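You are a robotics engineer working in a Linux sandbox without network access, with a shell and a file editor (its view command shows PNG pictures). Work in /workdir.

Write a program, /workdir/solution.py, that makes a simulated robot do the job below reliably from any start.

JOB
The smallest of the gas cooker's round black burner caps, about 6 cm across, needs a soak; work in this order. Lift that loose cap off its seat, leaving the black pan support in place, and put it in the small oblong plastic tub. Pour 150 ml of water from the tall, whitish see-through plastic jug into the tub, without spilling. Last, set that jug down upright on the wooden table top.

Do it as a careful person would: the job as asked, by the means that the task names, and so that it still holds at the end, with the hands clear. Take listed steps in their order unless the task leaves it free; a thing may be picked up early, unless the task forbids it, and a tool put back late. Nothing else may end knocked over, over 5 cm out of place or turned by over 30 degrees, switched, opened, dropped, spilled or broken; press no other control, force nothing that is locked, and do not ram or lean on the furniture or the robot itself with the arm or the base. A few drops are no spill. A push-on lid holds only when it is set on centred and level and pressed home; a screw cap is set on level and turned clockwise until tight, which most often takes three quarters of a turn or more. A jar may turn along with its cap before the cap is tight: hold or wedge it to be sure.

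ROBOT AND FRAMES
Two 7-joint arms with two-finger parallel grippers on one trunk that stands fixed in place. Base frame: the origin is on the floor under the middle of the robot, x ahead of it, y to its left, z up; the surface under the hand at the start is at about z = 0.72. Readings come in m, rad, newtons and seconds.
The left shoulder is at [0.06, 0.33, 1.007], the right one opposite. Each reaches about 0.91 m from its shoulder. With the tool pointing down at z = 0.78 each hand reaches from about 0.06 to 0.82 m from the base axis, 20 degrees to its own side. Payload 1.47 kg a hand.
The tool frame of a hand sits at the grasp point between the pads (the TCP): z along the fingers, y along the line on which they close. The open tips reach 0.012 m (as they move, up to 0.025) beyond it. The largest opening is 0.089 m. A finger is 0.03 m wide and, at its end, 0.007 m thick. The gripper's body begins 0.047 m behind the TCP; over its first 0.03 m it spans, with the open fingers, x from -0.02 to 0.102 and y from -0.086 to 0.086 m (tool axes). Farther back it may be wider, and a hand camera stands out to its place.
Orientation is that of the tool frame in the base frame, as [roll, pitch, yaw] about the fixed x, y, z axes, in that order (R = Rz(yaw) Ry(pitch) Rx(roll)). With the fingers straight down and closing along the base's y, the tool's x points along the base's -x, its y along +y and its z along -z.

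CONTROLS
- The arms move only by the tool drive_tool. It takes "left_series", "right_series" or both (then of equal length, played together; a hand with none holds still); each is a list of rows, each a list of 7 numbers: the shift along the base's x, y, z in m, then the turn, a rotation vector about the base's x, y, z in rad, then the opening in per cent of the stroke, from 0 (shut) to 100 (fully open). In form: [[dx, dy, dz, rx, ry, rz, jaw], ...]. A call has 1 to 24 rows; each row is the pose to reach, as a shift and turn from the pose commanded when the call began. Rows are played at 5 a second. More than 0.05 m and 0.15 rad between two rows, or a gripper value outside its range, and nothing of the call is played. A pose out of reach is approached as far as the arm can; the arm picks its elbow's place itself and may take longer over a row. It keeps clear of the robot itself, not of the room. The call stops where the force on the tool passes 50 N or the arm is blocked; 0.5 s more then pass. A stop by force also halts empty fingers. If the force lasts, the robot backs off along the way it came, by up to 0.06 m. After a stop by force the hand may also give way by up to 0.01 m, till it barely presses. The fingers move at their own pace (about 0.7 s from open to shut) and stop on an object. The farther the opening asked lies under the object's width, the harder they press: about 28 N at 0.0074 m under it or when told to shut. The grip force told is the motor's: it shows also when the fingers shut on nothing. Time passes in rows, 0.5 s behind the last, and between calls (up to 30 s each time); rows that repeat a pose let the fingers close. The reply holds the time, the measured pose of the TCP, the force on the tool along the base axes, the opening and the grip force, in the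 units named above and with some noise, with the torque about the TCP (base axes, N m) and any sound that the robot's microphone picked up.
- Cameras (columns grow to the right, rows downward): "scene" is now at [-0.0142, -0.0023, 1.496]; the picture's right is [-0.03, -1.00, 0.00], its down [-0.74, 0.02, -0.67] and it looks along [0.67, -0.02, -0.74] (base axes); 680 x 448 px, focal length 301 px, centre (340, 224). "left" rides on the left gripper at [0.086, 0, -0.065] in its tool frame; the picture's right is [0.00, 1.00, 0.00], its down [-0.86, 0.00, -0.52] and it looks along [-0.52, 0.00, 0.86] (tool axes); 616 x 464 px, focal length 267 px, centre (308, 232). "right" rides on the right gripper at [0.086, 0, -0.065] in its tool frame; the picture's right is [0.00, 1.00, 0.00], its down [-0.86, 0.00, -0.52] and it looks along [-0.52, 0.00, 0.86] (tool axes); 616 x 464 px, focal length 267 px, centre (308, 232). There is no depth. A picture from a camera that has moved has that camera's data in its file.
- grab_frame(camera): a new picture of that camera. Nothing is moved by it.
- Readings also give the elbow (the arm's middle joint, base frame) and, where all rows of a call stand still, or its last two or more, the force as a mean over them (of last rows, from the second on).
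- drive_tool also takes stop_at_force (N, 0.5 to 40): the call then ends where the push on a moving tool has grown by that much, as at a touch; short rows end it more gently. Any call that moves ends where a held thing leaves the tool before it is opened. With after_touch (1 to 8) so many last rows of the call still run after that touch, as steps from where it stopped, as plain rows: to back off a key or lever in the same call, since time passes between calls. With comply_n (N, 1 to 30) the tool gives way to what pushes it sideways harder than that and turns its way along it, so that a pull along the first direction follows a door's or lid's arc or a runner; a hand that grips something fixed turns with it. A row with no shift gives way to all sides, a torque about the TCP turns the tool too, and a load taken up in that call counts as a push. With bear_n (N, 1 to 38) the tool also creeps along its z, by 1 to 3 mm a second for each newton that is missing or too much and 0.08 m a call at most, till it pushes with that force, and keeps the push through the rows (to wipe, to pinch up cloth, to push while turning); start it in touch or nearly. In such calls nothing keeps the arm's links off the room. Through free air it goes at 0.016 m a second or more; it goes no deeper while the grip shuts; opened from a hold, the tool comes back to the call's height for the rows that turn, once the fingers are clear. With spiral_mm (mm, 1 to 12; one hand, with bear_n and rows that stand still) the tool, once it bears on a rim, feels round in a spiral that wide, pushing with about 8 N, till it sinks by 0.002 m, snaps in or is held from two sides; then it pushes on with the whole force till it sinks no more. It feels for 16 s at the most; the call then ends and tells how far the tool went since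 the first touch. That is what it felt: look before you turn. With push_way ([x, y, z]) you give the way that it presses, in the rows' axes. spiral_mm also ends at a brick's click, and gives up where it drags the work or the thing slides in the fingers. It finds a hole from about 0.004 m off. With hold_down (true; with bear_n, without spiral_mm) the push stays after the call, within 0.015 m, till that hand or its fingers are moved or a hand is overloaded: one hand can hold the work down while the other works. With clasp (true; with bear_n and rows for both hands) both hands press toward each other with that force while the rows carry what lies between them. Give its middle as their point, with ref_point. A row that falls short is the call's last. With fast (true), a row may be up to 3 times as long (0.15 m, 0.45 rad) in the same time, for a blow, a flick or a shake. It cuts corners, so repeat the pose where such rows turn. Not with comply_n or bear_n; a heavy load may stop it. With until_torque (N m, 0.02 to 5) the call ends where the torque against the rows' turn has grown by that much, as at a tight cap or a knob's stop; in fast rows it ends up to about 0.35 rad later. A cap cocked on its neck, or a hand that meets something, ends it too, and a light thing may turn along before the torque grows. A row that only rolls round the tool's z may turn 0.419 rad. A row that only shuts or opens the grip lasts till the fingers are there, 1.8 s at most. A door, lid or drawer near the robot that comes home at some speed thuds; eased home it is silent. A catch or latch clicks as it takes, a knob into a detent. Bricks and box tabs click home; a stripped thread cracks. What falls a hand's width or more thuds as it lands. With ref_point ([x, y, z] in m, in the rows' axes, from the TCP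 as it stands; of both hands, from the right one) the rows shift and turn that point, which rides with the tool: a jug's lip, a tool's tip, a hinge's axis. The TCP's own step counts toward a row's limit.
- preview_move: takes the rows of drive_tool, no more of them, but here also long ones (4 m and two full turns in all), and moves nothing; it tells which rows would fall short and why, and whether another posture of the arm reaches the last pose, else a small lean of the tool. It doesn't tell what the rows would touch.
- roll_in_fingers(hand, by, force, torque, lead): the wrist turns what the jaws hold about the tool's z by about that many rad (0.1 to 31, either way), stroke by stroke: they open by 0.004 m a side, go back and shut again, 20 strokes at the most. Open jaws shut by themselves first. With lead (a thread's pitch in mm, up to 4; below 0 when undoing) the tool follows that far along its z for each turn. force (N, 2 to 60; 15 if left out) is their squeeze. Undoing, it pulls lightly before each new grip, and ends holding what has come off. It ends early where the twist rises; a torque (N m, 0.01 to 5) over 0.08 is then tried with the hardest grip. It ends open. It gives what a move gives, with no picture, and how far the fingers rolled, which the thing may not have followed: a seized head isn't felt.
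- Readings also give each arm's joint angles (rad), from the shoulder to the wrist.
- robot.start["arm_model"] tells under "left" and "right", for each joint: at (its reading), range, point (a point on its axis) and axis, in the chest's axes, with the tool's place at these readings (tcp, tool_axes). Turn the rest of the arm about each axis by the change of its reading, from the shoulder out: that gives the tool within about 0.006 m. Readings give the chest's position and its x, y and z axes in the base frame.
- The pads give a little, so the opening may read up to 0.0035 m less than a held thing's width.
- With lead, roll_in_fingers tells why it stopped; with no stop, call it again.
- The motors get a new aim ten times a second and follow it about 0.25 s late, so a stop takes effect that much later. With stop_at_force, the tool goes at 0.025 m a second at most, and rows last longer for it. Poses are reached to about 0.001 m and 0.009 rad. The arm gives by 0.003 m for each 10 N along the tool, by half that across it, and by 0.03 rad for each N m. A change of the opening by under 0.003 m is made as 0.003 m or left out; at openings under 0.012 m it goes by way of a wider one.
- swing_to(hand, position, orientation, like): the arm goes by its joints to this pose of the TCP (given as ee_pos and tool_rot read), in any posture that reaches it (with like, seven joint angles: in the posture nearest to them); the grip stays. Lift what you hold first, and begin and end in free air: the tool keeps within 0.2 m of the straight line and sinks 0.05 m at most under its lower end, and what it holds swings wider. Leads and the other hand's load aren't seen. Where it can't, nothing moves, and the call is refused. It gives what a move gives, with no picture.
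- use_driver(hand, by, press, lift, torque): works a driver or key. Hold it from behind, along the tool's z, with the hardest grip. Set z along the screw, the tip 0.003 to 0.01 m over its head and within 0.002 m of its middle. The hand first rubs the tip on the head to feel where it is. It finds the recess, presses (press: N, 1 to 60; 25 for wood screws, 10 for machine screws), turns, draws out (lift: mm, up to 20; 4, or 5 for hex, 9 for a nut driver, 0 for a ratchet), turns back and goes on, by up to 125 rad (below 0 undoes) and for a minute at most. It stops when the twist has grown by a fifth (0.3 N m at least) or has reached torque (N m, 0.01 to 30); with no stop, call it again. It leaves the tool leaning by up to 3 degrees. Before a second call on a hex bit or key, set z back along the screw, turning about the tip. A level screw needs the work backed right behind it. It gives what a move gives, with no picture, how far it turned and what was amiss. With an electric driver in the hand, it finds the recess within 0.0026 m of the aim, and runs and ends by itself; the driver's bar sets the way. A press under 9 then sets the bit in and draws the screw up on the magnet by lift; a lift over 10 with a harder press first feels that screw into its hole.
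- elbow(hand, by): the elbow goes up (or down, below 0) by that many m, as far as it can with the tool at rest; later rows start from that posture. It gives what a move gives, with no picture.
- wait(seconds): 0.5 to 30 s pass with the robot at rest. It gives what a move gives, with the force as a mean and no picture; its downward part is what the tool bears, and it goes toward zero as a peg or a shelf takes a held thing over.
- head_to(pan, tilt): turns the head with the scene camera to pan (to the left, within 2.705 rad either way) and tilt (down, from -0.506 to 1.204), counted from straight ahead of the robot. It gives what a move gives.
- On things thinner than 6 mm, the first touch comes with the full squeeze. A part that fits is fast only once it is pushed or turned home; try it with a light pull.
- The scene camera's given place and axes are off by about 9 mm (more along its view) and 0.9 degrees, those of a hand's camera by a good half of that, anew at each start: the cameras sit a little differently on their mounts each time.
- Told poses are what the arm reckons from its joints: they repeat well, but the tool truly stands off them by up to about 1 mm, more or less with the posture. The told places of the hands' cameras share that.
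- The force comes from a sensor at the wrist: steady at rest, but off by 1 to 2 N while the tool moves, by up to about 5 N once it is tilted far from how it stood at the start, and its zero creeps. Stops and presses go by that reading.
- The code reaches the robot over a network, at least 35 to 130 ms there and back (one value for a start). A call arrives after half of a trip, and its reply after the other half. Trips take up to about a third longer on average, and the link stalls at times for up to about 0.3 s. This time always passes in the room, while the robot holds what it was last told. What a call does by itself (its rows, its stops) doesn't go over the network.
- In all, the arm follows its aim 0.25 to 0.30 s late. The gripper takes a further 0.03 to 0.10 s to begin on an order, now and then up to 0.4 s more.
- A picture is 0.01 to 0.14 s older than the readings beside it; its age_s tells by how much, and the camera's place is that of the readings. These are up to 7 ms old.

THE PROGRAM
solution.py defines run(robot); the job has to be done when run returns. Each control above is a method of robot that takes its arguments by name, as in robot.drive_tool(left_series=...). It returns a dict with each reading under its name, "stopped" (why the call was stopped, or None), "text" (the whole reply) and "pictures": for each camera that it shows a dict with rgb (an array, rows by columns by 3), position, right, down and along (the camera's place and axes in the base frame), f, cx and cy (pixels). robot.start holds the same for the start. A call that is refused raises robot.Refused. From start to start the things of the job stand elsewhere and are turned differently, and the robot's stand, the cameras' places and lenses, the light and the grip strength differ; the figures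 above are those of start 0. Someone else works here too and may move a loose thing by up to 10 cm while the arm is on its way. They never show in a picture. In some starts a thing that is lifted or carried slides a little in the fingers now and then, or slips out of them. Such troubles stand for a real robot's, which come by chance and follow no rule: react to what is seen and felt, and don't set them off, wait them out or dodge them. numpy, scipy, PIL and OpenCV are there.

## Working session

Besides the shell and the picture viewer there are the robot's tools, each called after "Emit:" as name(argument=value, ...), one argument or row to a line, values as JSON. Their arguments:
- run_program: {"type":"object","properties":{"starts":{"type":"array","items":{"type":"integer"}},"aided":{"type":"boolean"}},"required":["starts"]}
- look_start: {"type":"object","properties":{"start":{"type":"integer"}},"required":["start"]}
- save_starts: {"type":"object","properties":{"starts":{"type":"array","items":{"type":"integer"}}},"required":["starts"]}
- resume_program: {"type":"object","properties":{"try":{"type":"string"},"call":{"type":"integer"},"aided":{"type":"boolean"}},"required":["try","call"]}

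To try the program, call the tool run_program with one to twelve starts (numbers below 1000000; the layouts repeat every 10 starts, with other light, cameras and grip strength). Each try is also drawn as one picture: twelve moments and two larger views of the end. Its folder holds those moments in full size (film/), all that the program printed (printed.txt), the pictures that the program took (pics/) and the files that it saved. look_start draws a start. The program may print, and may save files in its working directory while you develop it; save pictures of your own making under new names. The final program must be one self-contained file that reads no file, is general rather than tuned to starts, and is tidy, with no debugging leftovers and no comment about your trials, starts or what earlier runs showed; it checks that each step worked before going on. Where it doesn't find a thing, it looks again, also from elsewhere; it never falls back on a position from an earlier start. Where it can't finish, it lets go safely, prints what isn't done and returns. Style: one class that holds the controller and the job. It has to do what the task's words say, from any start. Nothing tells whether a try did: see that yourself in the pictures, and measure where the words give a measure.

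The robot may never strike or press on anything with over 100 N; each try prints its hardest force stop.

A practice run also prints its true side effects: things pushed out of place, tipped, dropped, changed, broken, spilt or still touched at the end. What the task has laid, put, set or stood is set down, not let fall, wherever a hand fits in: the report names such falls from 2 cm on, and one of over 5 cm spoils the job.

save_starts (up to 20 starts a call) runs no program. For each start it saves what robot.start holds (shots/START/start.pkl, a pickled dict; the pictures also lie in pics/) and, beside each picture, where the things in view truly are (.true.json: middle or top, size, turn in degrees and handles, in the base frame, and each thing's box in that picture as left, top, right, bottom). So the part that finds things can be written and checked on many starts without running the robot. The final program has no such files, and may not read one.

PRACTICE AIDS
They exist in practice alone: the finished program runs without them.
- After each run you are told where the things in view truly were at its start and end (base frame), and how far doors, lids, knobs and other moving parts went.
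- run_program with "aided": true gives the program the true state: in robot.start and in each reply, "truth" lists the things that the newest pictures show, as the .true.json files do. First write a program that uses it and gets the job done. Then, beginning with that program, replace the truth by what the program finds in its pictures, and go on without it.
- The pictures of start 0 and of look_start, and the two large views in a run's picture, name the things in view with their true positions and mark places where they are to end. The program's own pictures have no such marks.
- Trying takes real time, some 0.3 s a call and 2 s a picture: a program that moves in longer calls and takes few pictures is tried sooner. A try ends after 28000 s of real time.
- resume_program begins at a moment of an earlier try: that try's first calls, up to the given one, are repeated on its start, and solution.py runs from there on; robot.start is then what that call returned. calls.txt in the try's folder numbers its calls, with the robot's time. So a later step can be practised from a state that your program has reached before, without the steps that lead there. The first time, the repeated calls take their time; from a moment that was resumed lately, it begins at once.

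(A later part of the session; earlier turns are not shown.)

```bash
cd /workdir && sed -n 520,1039p dev/core.py
```

```text
            ball = np.vstack([ring(0.06, 0, 12), ring(0.04, 0.045, 6), ring(0.04, -0.045, 6)])
            for hand in HANDS:
                tool = self.tool(hand)
                joints = [SHOULDER[hand], self.state[hand + "_elbow"], *moved(tool, [[0, 0, -0.27], [0, 0, -0.09]])]
                for a, b in zip(joints, joints[1:]):
                    paint(view, view["clear"], np.vstack([ball + a, ball + b]), 0)
                paint(view, view["clear"], moved(tool, box([-0.02, 0.03], [-0.07, 0.07], [-0.09, 0.01])), 0)
        else:
            for part in finger_boxes(self.opening(camera), FINGER_WITH_LINKS):
                paint(view, view["clear"], moved(self.tool(camera), part), 0)
            paint(view, view["clear"], moved(self.tool(camera), box([0, 0.03], [-0.09, 0.09], [-0.047])), 0)
        return view

    def calibrate(self, hand):
        """Finds how a hand's camera sits on its mount from where it sees the open fingers.

        The brightest pixels of all its pictures so far show the fingers against a light background.
        """
        fingers = dict(parts=finger_boxes(self.opening(hand), FINGER), channel="red", polarity=-1)
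        view, told = self.view(hand, self.picture(hand)), self.told_mount[hand]
        self.brightest[hand] = np.maximum(self.brightest[hand], view["red"])
        view.update(pose=told, red=self.brightest[hand])
        guesses = [search([view], fingers, [pose(z * UP)], [0.014, 0.012, 0.004], 0.002)[0]
                   for z in np.linspace(-0.018, 0.018, 7)]
        spread = np.array([0.004] * 3 + [0.006] * 3)
        seen, share = best_fit([view], fingers, guesses, spread, told[:3, 3])
        if share < 0.5:
            self.move(hand, pose([0.04, 0, 0.03]) @ self.tool(hand) @ pose(axes=turn([0, 0, 0.4])))
            self.brightest[hand] = np.maximum(self.brightest[hand], self.view(hand, self.picture(hand))["red"])
            raise RuntimeError(f"the {hand} camera does not show the fingers clearly")
        self.mount[hand] = np.linalg.inv(seen) @ told

    def survey(self):
        """Clears the view, calibrates the cameras, and finds the tub, the bare table and the jug."""
        self.call("head_to", pan=HEAD[0], tilt=HEAD[1])
        for hand in HANDS:
            self.park(hand)
            self.calibrate(hand)
        self.mount["scene"] = np.eye(4)
        scene, rough = self.sight_tub(TABLE)
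        self.tub = self.refine_tub([self.look("left"), self.look("right")], rough, 0.04)
        if self.tub is None:
            raise RuntimeError("the hand cameras do not see the tub")
        offset = (self.tub[:3, 3] - rough[:3, 3]) @ scene["pose"][:3, :3]
        self.mount["scene"] = pose(offset)
        scene["pose"] = scene["pose"] @ self.mount["scene"]
        self.map_table(scene)
        self.cap = self.jug = self.sight_jug()

    def sight(self, shape, guesses, reach):
        """Looks for a shape round the guesses with the scene camera, turning the head if need be."""
        for pan, tilt in ((None, None), (0.45, 0.85), (-0.25, 0.85), HEAD):
            if pan is not None:
                self.call("head_to", pan=pan, tilt=tilt)
            view, best, merit = self.look("scene"), None, 0.5
            for guess in guesses:
                near, score = search([view], shape, [guess], [*reach, 0], 0.008 if shape is CAP else 0.012)
                found, share = fit([view], shape, near, np.array([0.01, 0.01, 1e-4, 1e-4, 1e-4, 0.15]), reach=4)
                if score * share > merit:
                    best, merit = found, score * share
            if best is not None:
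                return view, best
        raise RuntimeError(f"the scene camera does not show the {shape['name']}")

    def sight_tub(self, height):
        return self.sight(TUB, [upright(WORKTOP + height * UP, k * np.pi / 12) for k in range(12)], (0.33, 0.55))

    def refine_tub(self, views, guess, reach):
        """The tub's pose from a search round a guess, or None."""
        yaws = yaw_of(guess) + np.arange(-2, 3) * np.pi / 12
        near, _ = search(views, TUB, [upright(guess[:3, 3], yaw) for yaw in yaws], [reach, reach, 0], 0.01)
        tub, share = fit(views, TUB, near, np.array([0.01, 0.01, 0.0005, 1e-4, 1e-4, 0.15]), reach=10)
        return tub if share > 0.5 else None

    def find_tub(self, *cameras):
        """Looks for the tub anew and tells whether it still stands where it stood."""
        views = [self.look(camera) for camera in ("scene",) + cameras]
        for view, camera in zip(views, ("scene",) + cameras):
            if self.jug_in_hand is not None:
                paint(view, view["clear"], moved(self.held_jug(), JUG["parts"][0]), 0)
            if self.cap_hand == camera:
                paint(view, view["clear"], moved(self.tool(camera), ring(0.038, 0.011)), 0)
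        before, tub = self.tub, self.refine_tub(views, self.tub, 0.13)
        if tub is None:
            tub = self.sight_tub(before[2, 3])[1]
        self.tub = tub
        return apart(tub, before) < 0.008 and abs(wrap(yaw_of(tub) - yaw_of(before), np.pi)) < 0.12

    def sight_jug(self):
        """The standing jug's rough pose. Its handle is taken to face the robot until a hand looks."""
        guesses = [pose(WORKTOP + z * UP) for z in (PAN_SUPPORT, self.tub[2, 3])]
        return self.sight(JUG_BODY, guesses, (0.33, 0.55))[1]

    def sight_cap(self):
        """The cap's rough pose, on the cooker or on the table, from a search round where it was last."""
        view, cap = self.sight(CAP, [at_height(self.cap, z) for z in (SEAT, self.tub[2, 3])], (0.25, 0.25))
        eye = view["pose"][:3, 3]
        ray = (cap[:3, 3] - eye) / (cap[2, 3] - eye[2])
        on_table, on_cooker = (eye + ray * (z - eye[2]) for z in (self.tub[2, 3], SEAT))
        return pose(on_table if self.room(on_table[None]) > 0.01 else on_cooker)

    def map_table(self, scene):
        """Marks the cells that have the colour of the wood in front of the robot, and those under the tub."""
        uv = project(scene, CELLS)
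        colour = np.log(sample(cv2.medianBlur(scene["rgb"], 5), uv) + 8)
        clear = sample(scene["clear"], uv) > 0.5
        distance = np.linalg.norm(CELLS[..., :2] - self.tub[:2, 3], axis=-1)
        in_front = (np.abs(CELLS - [0.38, 0.15, TABLE]) < [0.12, 0.3, 1]).all(-1)
        tint = colour - np.median(colour[clear & in_front & (distance > 0.11)], 0)
        red, green, blue = np.moveaxis(tint, -1, 0)
        wood = clear & (np.abs(red - green) < 0.09) & (np.abs(blue - green) < 0.16) & (green > -0.6)
        under_tub = np.zeros_like(scene["clear"])
        paint(scene, under_tub, moved(self.tub, TUB["parts"][0] * [1.25, 1.2, 1]), 1)
        wood = cv2.medianBlur((wood | (sample(under_tub, uv) > 0.5)).astype(np.uint8), 5)
        wood[[0, -1]] = wood[:, [0, -1]] = 0
        wood = cv2.morphologyEx(wood, cv2.MORPH_OPEN, np.ones((9, 9), np.uint8))
        regions = cv2.connectedComponents(wood, connectivity=4)[1]
        table = regions == regions.flat[distance.argmin()]
        self.room_map = cv2.distanceTransform(table.astype(np.uint8), cv2.DIST_L2, 5) * CELL

    def room(self, points):
        """The least distance from any of the points, seen from above, to what is not bare table."""
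        return float(sample(self.room_map, (points[None, :, 1::-1] - CELLS[0, 0, 1::-1]) / CELL).min())

    def bare_spot(self, near, radius):
        """The place on the table nearest to a wish with so much room, away from the tub and the jug."""
        room = np.minimum(self.room_map, np.linalg.norm(CELLS[..., :2] - self.tub[:2, 3], axis=-1) - 0.11)
        if self.jug_in_hand is None:
            room = np.minimum(room, np.linalg.norm(CELLS[..., :2] - self.jug[:2, 3], axis=-1) - 0.18)
        cost = np.linalg.norm(CELLS[..., :2] - near, axis=-1) + 20 * np.maximum(radius - room, 0)
        cell = np.unravel_index(cost.argmin(), cost.shape)
        if room[cell] < 0.7 * radius:
            raise RuntimeError("there is no free place on the table")
        return np.array([*CELLS[cell][:2], self.tub[2, 3]])

    # ----------------------------------------------------------------------------------- the cap

    def cap_into_tub(self):
        for _ in range(3):
            if self.cap_hand and not self.holds_cap():
                self.cap, self.cap_hand = pose(self.tool(self.cap_hand)[:3, 3]), None
            if self.cap_hand is None:
                self.clear_view()
                self.find_tub("right")
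                if self.cap_in_tub():
                    return
                self.take_cap(self.sight_cap())
            self.deliver_cap()
        raise RuntimeError("the cap is not in the tub")

    def clear_view(self):
        self.park("right")
        if self.jug_in_hand is None:
            self.park("left")

    def holds_cap(self):
        return abs(self.opening(self.cap_hand) - 2 * CAP_RADIUS) < 0.008

    def cap_in_tub(self):
        """Whether the scene camera shows the cap on the tub's floor."""
        view = self.look("scene")
        cap, score = search([view], CAP, [raised(self.tub, 0.003)], [0.06, 0.06, 0], 0.006)
        x, y, _ = moved(np.linalg.inv(self.tub), cap[:3, 3])
        return score > 0.6 and abs(x) < 0.03 and abs(y) < 0.055

    def clear_jug_from(self, poses):
        """Lifts the jug aside, if the right hand would pass too near it on its way through the poses."""
        if self.jug_in_hand is None:
            self.jug = self.sight_jug()
            way = [m for a, b in zip(poses, poses[1:]) for m in between(a, b, 0.02, 0.3)]
            hand = np.vstack([moved(m, HAND_OUTLINE) for m in way])[:, :2]
            body, handle = moved(self.jug, [[0, 0, 0], [-0.1, 0, 0]])[:, :2]
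            if min(np.linalg.norm(hand - body, axis=1).min() - 0.062,
                   np.linalg.norm(hand - handle, axis=1).min() - 0.03) < 0.025:
                self.take_jug()
        if self.jug_in_hand is not None and apart(self.held_jug(), ASIDE) > 0.02:
            self.carry_jug(ASIDE)

    def take_cap(self, cap):
        on_table = cap[2, 3] < HOB - 0.02
        hand = "right"
        if self.stretch("right", cap) > REACH_DOWN + 0.08 or (
                self.stretch("right", self.tub) > REACH_DOWN and self.stretch("left", cap) < REACH_DOWN - 0.03):
            hand = "left"
            self.stand_jug()
        yaw = self.roomy_yaw(hand, cap, ALL_ROUND) if on_table else -np.pi / 4
        hover = raised(self.from_above(hand, cap[:3, 3], yaw), 0.075 if on_table else 0.065)
        first_look = pose([-0.015, -0.04 if hand == "right" else 0.02, 0.04]) @ hover
        gate = pose([min(cap[0, 3], 0.40), first_look[1, 3], SEAT + 0.13], hover[:3, :3])
        if hand == "right":
            self.clear_jug_from([gate, first_look, hover])
        else:
            self.move(hand, self.from_above(hand, PARK[hand][:3, 3], -np.pi / 2))
        self.roll_toward(hand, hover)
        self.move(hand, gate, first_look)

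        views = [self.look(hand)]
        cap = self.refine_cap(views, cap, 0.11)
        if not on_table:
            yaw += prong_yaw(views[0], cap)
        for _ in range(3):
            self.jaw[hand] = ROUND_CAP
            self.move(hand, raised(self.from_above(hand, cap[:3, 3], yaw), 0.06))
            before, cap = cap, self.refine_cap([self.look(hand)], cap, 0.04)
            if apart(cap, before) < 0.006:
                break

        grasp = self.from_above(hand, cap[:3, 3], yaw)
        tips = 0.012 + finger_advance(2 * CAP_RADIUS)
        grasp = grasp @ pose([0, 0, 0.004 + CAP_RADIUS * abs(grasp[2, 1]) - tips])
        self.move(hand, raised(grasp, 0.018), step=0.015)
        if self.feel(hand, raised(grasp, -0.005 * on_table)):
            if self.tool(hand)[2, 3] > grasp[2, 3] + 0.005:
                raise RuntimeError("the fingers met something beside the cap")
            self.move(hand, raised(self.tool(hand), 0.0065))
        self.grip(hand, SHUT)
        self.cap_hand = hand
        if not self.holds_cap():
            self.cap_hand = None
            self.grip(hand, ROUND_CAP)
            raise RuntimeError("the fingers did not close on the cap")
        self.move(hand, raised(self.tool(hand), 0.012), step=0.004)
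        self.move(hand, at_height(self.tool(hand), self.carry_height(on_table)), step=0.015)
        if not on_table:
            self.move(hand, *(at_height(m, self.carry_height(False)) for m in (first_look, gate)), step=0.03)

    def carry_height(self, over_table):
        """The height of the tool that carries the cap just clear of the tub, or of the pan support."""
        return self.tub[2, 3] + TUB_HEIGHT + 0.042 if over_table else PAN_SUPPORT + 0.048

    def refine_cap(self, views, guess, reach):
        heights = [raised(guess, z) for z in (-0.024, -0.012, 0, 0.012)]
        near, _ = search(views, CAP, heights, [reach, reach, 0], 0.005)
        cap, share = best_fit(views, CAP, [guess, near], np.array([0.01] * 5 + [1e-4]), reach=10)
        if share < 0.55:
            raise RuntimeError("the hand camera does not show the cap")
        return pose(cap[:3, 3])

    def roomy_yaw(self, hand, place, yaws, penalties=0.0):
        """Of the yaws within the wrist's range, the one that keeps the lowered hand clearest of things."""
        yaws = np.asarray(yaws, float)
        rooms = [min(0.07, self.room(moved(upright(place[:3, 3], yaw), HAND_OUTLINE))) for yaw in yaws]
        strain = np.abs(wrap(yaws - self.bearing(hand, place) - (0.15 if hand == "right" else -0.15)))
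        return float(yaws[np.argmax(np.array(rooms) - penalties - 0.002 * strain - (strain > 2.85))])

    def deliver_cap(self):
        """Lays the held cap in the tub, or on the table for the other hand if the tub is out of reach."""
        hand = self.cap_hand
        self.find_tub(hand)
        for _ in range(4):
            relay = self.stretch(hand, self.tub) > REACH_DOWN
            if relay:
                floor = self.spot_for_cap(hand)
            else:
                askew = np.tile(np.radians(np.arange(-25, 26, 5)), 2)
                yaws = yaw_of(self.tub) + askew + np.repeat([0, np.pi], len(askew) // 2)
                yaw = self.roomy_yaw(hand, self.tub, yaws, 0.03 * np.abs(askew))
                floor = self.from_above(hand, self.tub[:3, 3] + 0.003 * UP, yaw)
            self.bring_cap(hand, floor)
            if self.find_tub(hand):
                self.lay_cap(hand, floor)
                return
        raise RuntimeError("the tub keeps moving")

    def spot_for_cap(self, hand):
        spot = self.bare_spot([0.36, 0.04], 0.09)
        return self.from_above(hand, spot, self.roomy_yaw(hand, pose(spot), ALL_ROUND))

    def bring_cap(self, hand, floor):
        """Carries the cap to just over the height of the tub's rim above a place."""
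        here = self.tool(hand)
        height = max(here[2, 3], self.carry_height(False))
        if hand == "right":
            self.clear_jug_from([pose(here[:3, 3], floor[:3, :3]), floor])
        if np.linalg.norm(turn_of(here[:3, :3].T @ floor[:3, :3])) > 0.5 or apart(here, floor) > 0.02:
            self.move(hand, at_height(here, height))
            self.roll_toward(hand, floor)
            self.move(hand, at_height(floor, height), step=0.03)

    def lay_cap(self, hand, floor):
        """Lowers the cap until it is felt to touch, and lets go."""
        resting = floor @ pose([0, 0, -0.012 - finger_advance(2 * CAP_RADIUS)])
        self.move(hand, raised(resting, TUB_HEIGHT + 0.015), step=0.02)
        touched = self.feel(hand, raised(resting, 0.014), step=0.005, force=3.0)
        if touched or not self.feel(hand, raised(resting, -0.012)) or not self.holds_cap():
            self.move(hand, at_height(floor, self.carry_height(False)), step=0.02)
            raise RuntimeError("the cap did not come to rest where it should")
        self.grip(hand, OFF_CAP)
        self.cap, self.cap_hand = pose(floor[:3, 3]), None
        self.move(hand, raised(self.tool(hand), 0.06), step=0.015)

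    # ----------------------------------------------------------------------------------- the jug

    def held_jug(self):
        return self.tool("left") @ self.jug_in_hand

    def holding(self, jug):
        """The tool pose that puts the held jug in a pose."""
        return jug @ np.linalg.inv(self.jug_in_hand)

    def check_jug(self):
        if self.jug_in_hand is not None and not 0.008 < self.opening("left") < 0.026:
            self.jug_in_hand = None
            self.grip("left", ROUND_HANDLE)
            raise RuntimeError("the jug's handle is not between the fingers")

    def refine_jug(self, guess, reach, yaws):
        view = self.look("left")
        body, _ = search([view], JUG_BODY, [guess], [reach, reach, 0], 0.008)
        turned = [upright(body[:3, 3], yaw_of(guess) + yaw) for yaw in yaws]
        near, _ = search([view], JUG, turned, [0.012, 0.012, 0.004], 0.004)
        jug, share = fit([view], JUG, near, np.array([0.005, 0.005, 0.003, 0.002, 0.002, 0.1]), reach=12)
        if share < 0.5:
            raise RuntimeError("the hand camera does not show the jug")
        return upright(jug[:3, 3], yaw_of(jug))

    def take_jug(self):
        """Grips the upright part of the handle from the side, just under its bend, and lifts the jug."""
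        self.check_jug()
        if self.jug_in_hand is not None:
            return
        self.park("left")
        jug = self.sight_jug()
        self.move("left", jug @ pose([0.02, 0.22, 0.06]) @ HANDLE_GRIP)
        jug = self.refine_jug(jug, 0.12, np.radians(np.arange(-90, 91, 7.5)))
        for gap in (0.13, 0.06):
            for _ in range(3):
                self.jaw["left"] = OPEN if gap > 0.1 else ROUND_HANDLE
                self.move("left", jug @ pose([0, gap, 0]) @ HANDLE_GRIP, step=0.025)
                before, jug = jug, self.refine_jug(jug, 0.016, np.radians([-6, -3, 0, 3, 6]))
                if apart(jug, before) < 0.005:
                    break
        self.jug = jug
        self.move("left", jug @ pose([0, 0.045, 0]) @ HANDLE_GRIP, step=0.01)
        unladen = self.load()
        if self.feel("left", jug @ HANDLE_GRIP, step=0.004, force=3.0):
            raise RuntimeError("the fingers met something beside the handle")
        self.grip("left", SHUT)
        self.jug_in_hand = np.linalg.inv(HANDLE_GRIP)
        self.check_jug()
        self.move("left", raised(self.tool("left"), 0.01), raised(self.tool("left"), 0.04), step=0.008)
        if self.volume is None:
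            self.volume = self.expected = self.load() - unladen - EMPTY_JUG
        self.watch_jug()

    def watch_jug(self):
        """Measures how the jug sits in the fingers now, and gives the view that shows it."""
        self.check_jug()
        view = self.look("left")
        spread, pivot = np.array([0.002, 0.003, 0.004, 0.04, 0.025, 0.04]), HANDLE_GRIP[:3, 3]
        jug, share = fit([view], JUG, self.held_jug(), spread, pivot, reach=16)
        if share < 0.7:
            swings = [pose(pivot) @ pose(axes=turn([roll, 0, yaw])) @ pose(-pivot)
                      for roll in (-0.14, -0.07, 0, 0.07, 0.14) for yaw in (-0.07, 0, 0.07)]
            near, _ = search([view], JUG, [self.held_jug() @ m for m in swings], [0.009] * 3, 0.003)
            jug, share = best_fit([view], JUG, [jug, near], spread, pivot, reach=16)
        if share < 0.45:
            raise RuntimeError("the hand camera does not show how the jug is held")
        self.jug_in_hand = np.linalg.inv(self.tool("left")) @ jug
        return view

    def carry_jug(self, goal):
        """Takes the held jug to a pose, high enough to pass over the cooker and the tub."""
        jug = self.held_jug()
        targets = [goal]
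        if apart(jug, goal) > 0.05:
            height = max(jug[2, 3], goal[2, 3], PAN_SUPPORT + 0.035)
            targets = [at_height(jug, height), at_height(goal, height), goal]
        self.move("left", *map(self.holding, targets), step=0.025, angle=0.07)
        self.check_jug()

    def right_jug(self):
        """Tips the held jug back where it is, high enough for its foot to swing over the tub."""
        jug, here = self.held_jug(), self.tool("left")
        if tilt_of(jug) > 2 * CARRY_TILT:
            high = at_height(here, max(here[2, 3], self.tub[2, 3] + TUB_HEIGHT + 0.23))
            level = self.holding(upright(jug[:3, 3], yaw_of(jug), CARRY_TILT))
            self.move("left", high, pose(high[:3, 3], level[:3, :3]), step=0.02, angle=0.09)

    def headings(self, jug_at):
        """Headings for a held jug, of which jug_at gives the pose, those first that suit the arm best."""
        def strain(heading):
            wrist = jug_at(heading) @ HANDLE_GRIP @ pose([0, 0, -0.25])
            return abs(self.stretch("left", wrist) - 0.38)
        return sorted(np.radians(np.arange(-90, 21, 10)), key=strain)

    def stand_jug(self):
        """Stands the held jug on a bare part of the table, by touch, and takes the hand away."""
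        self.check_jug()
        if self.jug_in_hand is None:
            return
        self.right_jug()
        for _ in range(3):
            spot = self.bare_spot([0.44, 0.12], 0.085)
            options = (upright(spot, heading) for heading in self.headings(lambda h: upright(spot, h)))
            goal = next((m for m in options if self.reaches("left", self.holding(raised(m, 0.14)), self.holding(m))),
                        None)
            if goal is None:
                raise RuntimeError("the arm does not reach a free place on the table")
            self.carry_jug(raised(goal, TUB_HEIGHT + 0.03))
            self.find_tub("right")
            if apart(self.tub, goal) > 0.175:
                break
        self.watch_jug()
        self.carry_jug(raised(goal, 0.014))
        if not self.feel("left", self.holding(raised(goal, -0.015)), step=0.0015, force=2.0):
            self.carry_jug(raised(goal, 0.08))
            raise RuntimeError("the jug did not come to rest on the table")
        self.jug = upright(self.held_jug()[:3, 3], yaw_of(self.held_jug()))
        self.grip("left", ROUND_HANDLE)
        self.jug_in_hand = None
        free = self.jug @ pose([0, 0, -0.002]) @ HANDLE_GRIP
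        self.move("left", free, free @ pose([0, 0, -0.07]), step=0.01)

    # --------------------------------------------------------------------------------- the water

    def pouring(self, heading, tilt):
        """The jug's pose with its lip over the tub, as low as it clears the rim and the table."""
        lip = self.tub[:3, 3] - 0.012 * np.array([np.cos(heading), np.sin(heading), 0])
        jug = upright(lip, heading, tilt) @ pose(-JUG_LIP)
        x, y, z = moved(np.linalg.inv(self.tub) @ jug, JUG_SKIN).T
        over_tub = (np.abs(x) < 0.075) & (np.abs(y) < 0.103)
        return raised(jug, (np.where(over_tub, TUB_HEIGHT, 0.004) - z).max() + 0.013 + 0.02 * np.cos(tilt) ** 2)

    def tip_to(self, tilt, angle=0.09):
        """Tips the jug over the tub, keeping its heading and its lip's place."""
        now, heading = tilt_of(self.held_jug()), yaw_of(self.held_jug())
        tilts = np.linspace(now, tilt, int(abs(tilt - now) / angle) + 2)[1:]
        self.move("left", *(self.holding(self.pouring(heading, t)) for t in tilts), angle=0.14)
        self.check_jug()

    def face_tub(self):
        """Brings the jug to the tub, nearly upright, from a side where it has room to lie down."""
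        headings = self.headings(lambda h: self.pouring(h, 0.7))
        rooms = {h: self.room(moved(self.pouring(h, 1.3), JUG["parts"][0])) for h in headings}
        for heading in sorted(headings, key=lambda h: rooms[h] < min(0.05, max(rooms[h] for h in headings[:4]))):
            way = [self.pouring(heading, tilt) for tilt in (CARRY_TILT, 0.8, 1.45)]
            if self.reaches("left", *map(self.holding, [at_height(way[0], PAN_SUPPORT + 0.04)] + way)):
                self.carry_jug(way[0])
                return
        raise RuntimeError("the arm cannot tip the jug over the tub")

    def check_aim(self):
        self.watch_jug()
        if not self.find_tub("right"):
            raise RuntimeError("the tub was moved")

    def read_water(self):
        """Measures the water by its line, sought near what weight and flow tell; failing that, by those."""
        self.tip_to(READ_TILT)
        load = self.load()
        guess = self.expected if self.tare is None else (self.expected + load - self.tare) / 2
        doubt = 45 if self.line_seen else 90
        view = self.watch_jug()
        for count in range(2, 7):
            view["rgb"] += (self.look("left")["rgb"] - view["rgb"]) / count
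            seen = water_in_view(view, self.held_jug(), guess - doubt, guess + doubt)
            if seen is not None:
                break
        now = guess if seen is None else seen
        self.poured += self.volume - (now if self.line_seen else guess)
        if self.line_seen:
            self.crest_error += brim_tilt(self.expected) - brim_tilt(now)
        self.volume, self.expected, self.tare = now, now, load - now
        self.line_seen |= seen is not None

    def pour(self):
        """Pours most of the amount, measures what went, and tops up until it is right."""
        self.take_jug()
        self.right_jug()
        self.find_tub("right")
        self.face_tub()
        self.check_aim()
        for _ in range(6):
            self.read_water()
            missing = WANTED - self.poured
            if missing < 4:
                return
            self.dispense(missing - 20 if missing > 50 else missing)
        raise RuntimeError("the water does not run as it should")

    def dispense(self, amount):
        """Tips the jug until, by the flow law, the amount has run out."""
        goal = self.volume - amount
        self.tip_to(brim_tilt(self.volume) + self.crest_error - np.radians(5))
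        self.check_aim()
        aim = brim_tilt(goal - 10) + self.crest_error
        while self.expected > goal + 1 and aim < np.pi / 2:
            clock, tilt = self.state["clock"], tilt_of(self.held_jug())
            excess, missing = self.expected - capacity(tilt - self.crest_error), self.expected - goal
            if excess < missing + 4:
                self.tip_to(aim, angle=0.012)
                aim += 0.003
            else:
                seconds = FLOW_TIME * np.log(excess / (excess - missing)) - 1.0
                if seconds < 0.5:
                    break
                self.call("wait", seconds=float(seconds))
            times = np.arange(clock, self.state["clock"], 0.05)
            for t in np.interp(times, [clock, self.state["clock"] - 0.5], [tilt, tilt_of(self.held_jug())]):
                self.expected -= max(self.expected - capacity(t - self.crest_error), 0) * 0.05 / FLOW_TIME

    # ----------------------------------------------------------------------------------- the end

    def finish(self):
        self.stand_jug()
        self.clear_view()
        jug, share = fit([self.look("left"), self.look("scene")], JUG, self.jug, np.array([0.005] * 3 + [0.02] * 3))
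        if share < 0.4 or jug[2, 2] < 0.99 or abs(jug[2, 3] - self.tub[2, 3]) > 0.015:
            raise RuntimeError("the jug is not seen standing on the table")

    def put_cap_down(self):
        if self.cap_hand and self.holds_cap():
            floor = self.spot_for_cap(self.cap_hand)
            self.bring_cap(self.cap_hand, floor)
            self.lay_cap(self.cap_hand, floor)


def run(robot):
    CapSoaker(robot).run()
```

```bash
cd /workdir && cat dev/tail.py; cat dev/build.sh dev/ed.py dev/show.py; ls runs
```

```text
# ======================================================================== DEV ONLY
import pickle as _pk, time as _time, traceback as _tb, functools as _ft
np.set_printoptions(precision=4, suppress=True, linewidth=200)
_LOG = dict(calls=[], views=[], events=[])
_ME = []
def _clk():
    return _ME[0].state["clock"] if _ME else 0.0
_TXT = []
def _p(*a):
    line = "[%6.1f] " % _clk() + " ".join(map(str, a)); _TXT.append(line)
    if any(w in line for w in ("STOPPED", "REFUSED", "SOUND", "] !", "END", "< read_water")): print(line[:230])
def _d(m):
    return "(%.4f %.4f %.4f y%.1f t%.1f)" % (*m[:3, 3], np.degrees(yaw_of(m)), np.degrees(tilt_of(m)))
_fit0, _search0, _wiv0 = fit, search, water_in_view
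_QUIET = [0]; _SH = []
def fit(views, shape, guess, spread, *a, **k):
    r = _fit0(views, shape, guess, spread, *a, **k); _SH.append(r[1])
    if not _QUIET[0]:
        _p("   fit", shape.get("name", "fingers"), [v.get("id") for v in views], _d(r[0]), "share %.2f" % r[1])
        _LOG["events"].append(("fit", shape.get("name", "fingers"), [v.get("id") for v in views], r, guess))
    return r
def search(views, shape, guesses, reach, step):
    r = _search0(views, shape, guesses, reach, step)
    if not _QUIET[0]:
        _p("   search", shape.get("name", "fingers"), _d(r[0]), "score %.2f" % r[1])
    return r
def water_in_view(view, jug, least, most):
    r = _wiv0(view, jug, least, most)
    _p("   WATER view", view.get("id"), "seen", r, "window %.0f..%.0f" % (least, most), "free", _wiv0(view, jug, 30, 1200))
    _LOG["events"].append(("water", view.get("id"), jug, r, least, most))
    return r

class _Proxy:
    def __init__(s, robot):
        if "_SNAP" in globals():
            if "left_ee_pos" not in robot.start: robot.start = robot.wait(seconds=0.5)
            robot.start["pictures"] = {h: robot.grab_frame(camera=h)["pictures"][h] for h in HANDS}
        s._r, s.start, s.Refused, s.n, s.truth = robot, robot.start, robot.Refused, 0, {}
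        s.see(robot.start)
    def see(s, r):
        t = r.get("truth")
        if t:
            for th in (t["things"] if isinstance(t, dict) else t):
                s.truth[th["name"]] = th
    def __getattr__(s, name):
        f = getattr(s._r, name)
        def g(**k):
            t0 = _time.time()
            s.n += 1
            try:
                r = f(**k)
            except s.Refused as e:
                _p("REFUSED", s.n, name, e); raise
            s.see(r)
            _LOG["calls"].append((s.n, name, k, {a: b for a, b in r.items() if a not in ("pictures", "truth")}, _time.time() - t0))
            if name == "preview_move":
                _p("PREVIEW", s.n, r["text"])
            elif r.get("stopped"):
                _p("touch" if "as was asked" in r["stopped"] else "STOPPED", s.n, name, r["stopped"][:34 if "as was asked" in r["stopped"] else 300], r.get("left_contact_force"), r.get("right_contact_force"))
            if name == "drive_tool" and ("sound" in r["text"].lower() or "thud" in r["text"].lower()):
                _p("SOUND", s.n, [l for l in r["text"].splitlines() if "sound" in l.lower() or "thud" in l.lower()])
            return r
        return g

class Dev(CapSoaker):
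    def __init__(s, robot):
        s.jug_in_hand = s.tub = None; super().__init__(_Proxy(robot)); _ME.append(s)
    def calibrate(s, hand):
        _QUIET[0] += 1
        try:
            super().calibrate(hand)
        finally:
            _QUIET[0] -= 1
        m = np.linalg.inv(s.told_mount[hand]) @ s.mount[hand]
        _p("   mount", hand, (m[:3, 3] * 1000).round(1), (turn_of(m[:3, :3]) * 1000).round(1), "share %.2f" % max(_SH[-7:]))
    def view(s, camera, picture):
        v = super().view(camera, picture); v["id"] = "%d_%s" % (s.robot.n, camera)
        _LOG["views"].append(dict(id=v["id"], camera=camera, pose=v["pose"], f=v["f"], centre=v["centre"], clock=_clk(),
            jpg=cv2.imencode(".png", np.ascontiguousarray(np.asarray(picture["rgb"], np.uint8)[..., ::-1]))[1],
            state={a: b for a, b in s.state.items() if a not in ("pictures", "truth")}, truth=dict(s.robot.truth),
            jug_in_hand=s.jug_in_hand, tub=s.tub, ref=v))
        return v
    def sight(s, shape, *a):
        _QUIET[0] += 1
        try:
            r = super().sight(shape, *a)
        finally:
            _QUIET[0] -= 1
        _p("   sight", shape["name"], r[0]["id"], _d(r[1]))
        return r
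    def feel(s, hand, target, **k):
        if hand == "left" and s.jug_in_hand is not None: s.laden = np.mean([s.load() for _ in range(2)])
        return super().feel(hand, target, **k)
    def grip(s, hand, jaw):
        held = hand == "left" and s.jug_in_hand is not None and jaw == ROUND_HANDLE and hasattr(s, "laden")
        super().grip(hand, jaw)
        if held: _p("END set-down weight %.1f volume %.1f" % (s.laden - np.mean([s.load() for _ in range(2)]), s.volume))
    def tr(s):
        return " ".join("%s %s y%s t%s" % (n.split()[-1], np.round(t["centre"], 4), t.get("yaw"), t.get("tilt")) for n, t in s.robot.truth.items()
                        if n in ("small burner cap", "clear plastic tub", "plastic jug"))
    def joints(s):
        return "L%s R%s" % (np.round(s.state["left_joint angles"], 2), np.round(s.state["right_joint angles"], 2))

def _wrap(name):
    f = getattr(Dev, name)
    def g(s, *a, **k):
        _p(">", name, "call", s.robot.n, *[_d(x) if getattr(x, "shape", 0) == (4, 4) else x for x in a if not isinstance(x, list)])
        _LOG.setdefault("snaps", []).append((s.robot.n, name, _pk.dumps({a_: b_ for a_, b_ in s.__dict__.items() if a_ not in ("robot", "state", "troubles", "brightest", "room_map")})))
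        try:
            r = f(s, *a, **k)
        except Exception as e:
            _p("!", name, repr(e), s.joints()); raise
        extra = ""
        if name == "read_water": extra = "volume %.1f tare %.1f poured %.1f crest %.2f" % (s.volume, s.tare, s.poured, np.degrees(s.crest_error))
        if name == "dispense": extra = "expected %.1f" % s.expected
        if name == "take_jug": extra = "END volume %s opening %.4f" % (s.volume, s.opening("left"))
        if name == "watch_jug": extra = "in hand " + _d(HANDLE_GRIP @ s.jug_in_hand); r0 = None
        if name in ("find_tub", "survey"): extra = _d(s.tub) + " " + s.tr()
        if name in ("park", "roll_toward", "carry_jug", "tip_to", "take_cap", "lay_cap", "stand_jug", "bring_cap"): extra = s.joints()
        _p("<", name, r if isinstance(r, (bool, float, np.bool_)) else "", extra)
        return r
    setattr(Dev, name, g)
for _n in ("survey park roll_toward find_tub cap_in_tub clear_jug_from take_cap deliver_cap bring_cap lay_cap take_jug watch_jug "
           "carry_jug stand_jug tip_to face_tub read_water dispense finish put_cap_down feel cap_into_tub pour").split():
    if hasattr(Dev, _n): _wrap(_n)

def _save():
    for v in _LOG["views"]:
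        r = v.pop("ref", None)
        if r is not None:
            v["clear"] = cv2.imencode(".png", (r["clear"] * 255).astype(np.uint8))[1]
    _LOG["room"] = _ME[0].room_map; _LOG["mount"] = _ME[0].mount
    open("dev.txt", "w").write("\n".join(_TXT) + "\n")
    _pk.dump(_LOG, open("log.pkl", "wb"))

def run(robot):
    t0 = _time.time()
    me = Dev(robot)
    if "_SNAP" in globals():
        import base64, zlib
        me.__dict__.update(_pk.loads(zlib.decompress(base64.b64decode(_SNAP))))
    try:
        _main(me)
    except Exception:
        print(_tb.format_exc())
    finally:
        _p("END real %.0f s cpu %.0f" % (_time.time() - t0, _time.process_time()))
        _save()

def _main(me):
    me.run()
#!/bin/bash
# build.sh [main-snippet]
cd /workdir; cat dev/core.py dev/tail.py $@ > solution.py; python3 -c "import ast;ast.parse(open('solution.py').read())" && echo built
class Ed:
    def __init__(s,f='/workdir/dev/core.py'): s.f=f; s.s=open(f).read()
    def rep(s,a,b,n=1):
        assert s.s.count(a)==n,(s.s.count(a),a)
        s.s=s.s.replace(a,b)
    def span(s,a,b,new):
        i=s.s.index(a); j=s.s.index(b,i+1); s.s=s.s[:i]+new+s.s[j:]
    def save(s): open(s.f,'w').write(s.s)
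# show.py out cols scale run:viewid[:crop] ... ; draws the fitted outlines on logged views
from dv import *; import core; from core import *
_C={}
def load(run):
    if run not in _C: _C[run]=pickle.load(open(glob.glob(f'/workdir/runs/{run}*/log.pkl')[0] if '/' not in run else run,'rb'))
    return _C[run]
def lg(run):
    a,b=run.split('s'); f=f'/workdir/runs/{int(a):03d}_start{b}/log.pkl'; return load(f)
def getview(L,vid):
    v=dict([v for v in L['views'] if v['id']==vid][0]); raw=cv2.imdecode(v['jpg'],1)[...,::-1]
    rgb=cv2.GaussianBlur(raw.astype(np.float32),(0,0),.7); v.update(raw=raw,rgb=rgb,red=rgb[...,0].copy(),blue=rgb[...,2].copy(),clear=cv2.imdecode(v['clear'],0).astype(np.float32)/255)
    return v
def toolof(st,h): return pose(st[h+'_ee_pos'],Rotation.from_euler('xyz',st[h+'_tool_rot']).as_matrix())
SH=dict(cap=CAP,tub=TUB,jug=JUG)
def overlay(L,vid,sc=1,crop=False):
    v=getview(L,vid); im=cv2.resize(np.ascontiguousarray(v['raw'][...,::-1]),None,fx=sc,fy=sc,interpolation=cv2.INTER_CUBIC if sc>1 else cv2.INTER_AREA)
    m=cv2.resize(v['clear'],im.shape[1::-1],interpolation=cv2.INTER_NEAREST).astype(np.uint8)
    cv2.drawContours(im,cv2.findContours(m,cv2.RETR_LIST,cv2.CHAIN_APPROX_NONE)[0],-1,(255,0,255),1)
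    for e in L['events']:
        if e[0]=='fit' and vid in e[2]:
            sh=SH.get(e[1]); vv=v
            if sh is None:
                h=v['camera']; sh=dict(parts=finger_boxes(min(v['state'][h+'_opening'],STROKE),FINGER)); vv=dict(v,pose=np.linalg.inv(toolof(v['state'],h))@v['pose'])
            p,n=outline(vv,sh,e[3][0],5/sc)
            for q in (project(vv,moved(e[3][0],p))+.5)*sc-.5:
                if abs(q).max()<5000: cv2.circle(im,tuple(int(x*8) for x in q),7,(0,255,0),-1,cv2.LINE_AA,3)
        if e[0]=='water' and vid==e[1] and e[3] is not None:
            jug=e[2]; lv=np.arange(.004,.17,.0001); l=np.interp(e[3],[water(tilt_of(jug),0,x) for x in lv],lv)
            a=np.linspace(0,2*np.pi,60); up=jug[2,:3]; z=l-(jug_radius(l)-.0043)*(up[0]*np.cos(a)+up[1]*np.sin(a))/up[2]; r=jug_radius(z)-.0043
            for q in (project(v,moved(jug,np.c_[r*np.cos(a),r*np.sin(a),z]))+.5)*sc-.5: cv2.circle(im,tuple(int(x*8) for x in q),7,(0,0,255),-1,cv2.LINE_AA,3)
    return im
if __name__=='__main__':
    out,cols,sc=sys.argv[1],int(sys.argv[2]),float(sys.argv[3]); ims=[];labs=[]
    for a in sys.argv[4:]:
        run,ids=a.split(':'); L=lg(run); al=[v['id'] for v in L['views']]
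        for k in ids.split(','):
            if '-' in k: lo,hi=map(int,k.split('-')); sel=[i for i in al if lo<=int(i.split('_')[0])<=hi]
            elif k in('left','right','scene'): sel=[i for i in al if i.endswith(k)]
            elif k=='water': sel=[e[1] for e in L['events'] if e[0]=='water']
            else: sel=[i for i in al if i.split('_')[0]==k]
            for i in sel: ims.append(overlay(L,i,sc)); labs.append(run+' '+i)
    sheet(out,ims,cols,labs)
002_start0
003_start0
004_start0
005_start0
005_start1
005_start3
006_start0
006_start5
007_start0
007_start1
007_start2
007_start6
008_start1
009_start2
009_start3
009_start4
009_start5
009_start6
009_start7
009_start8
009_start9
```

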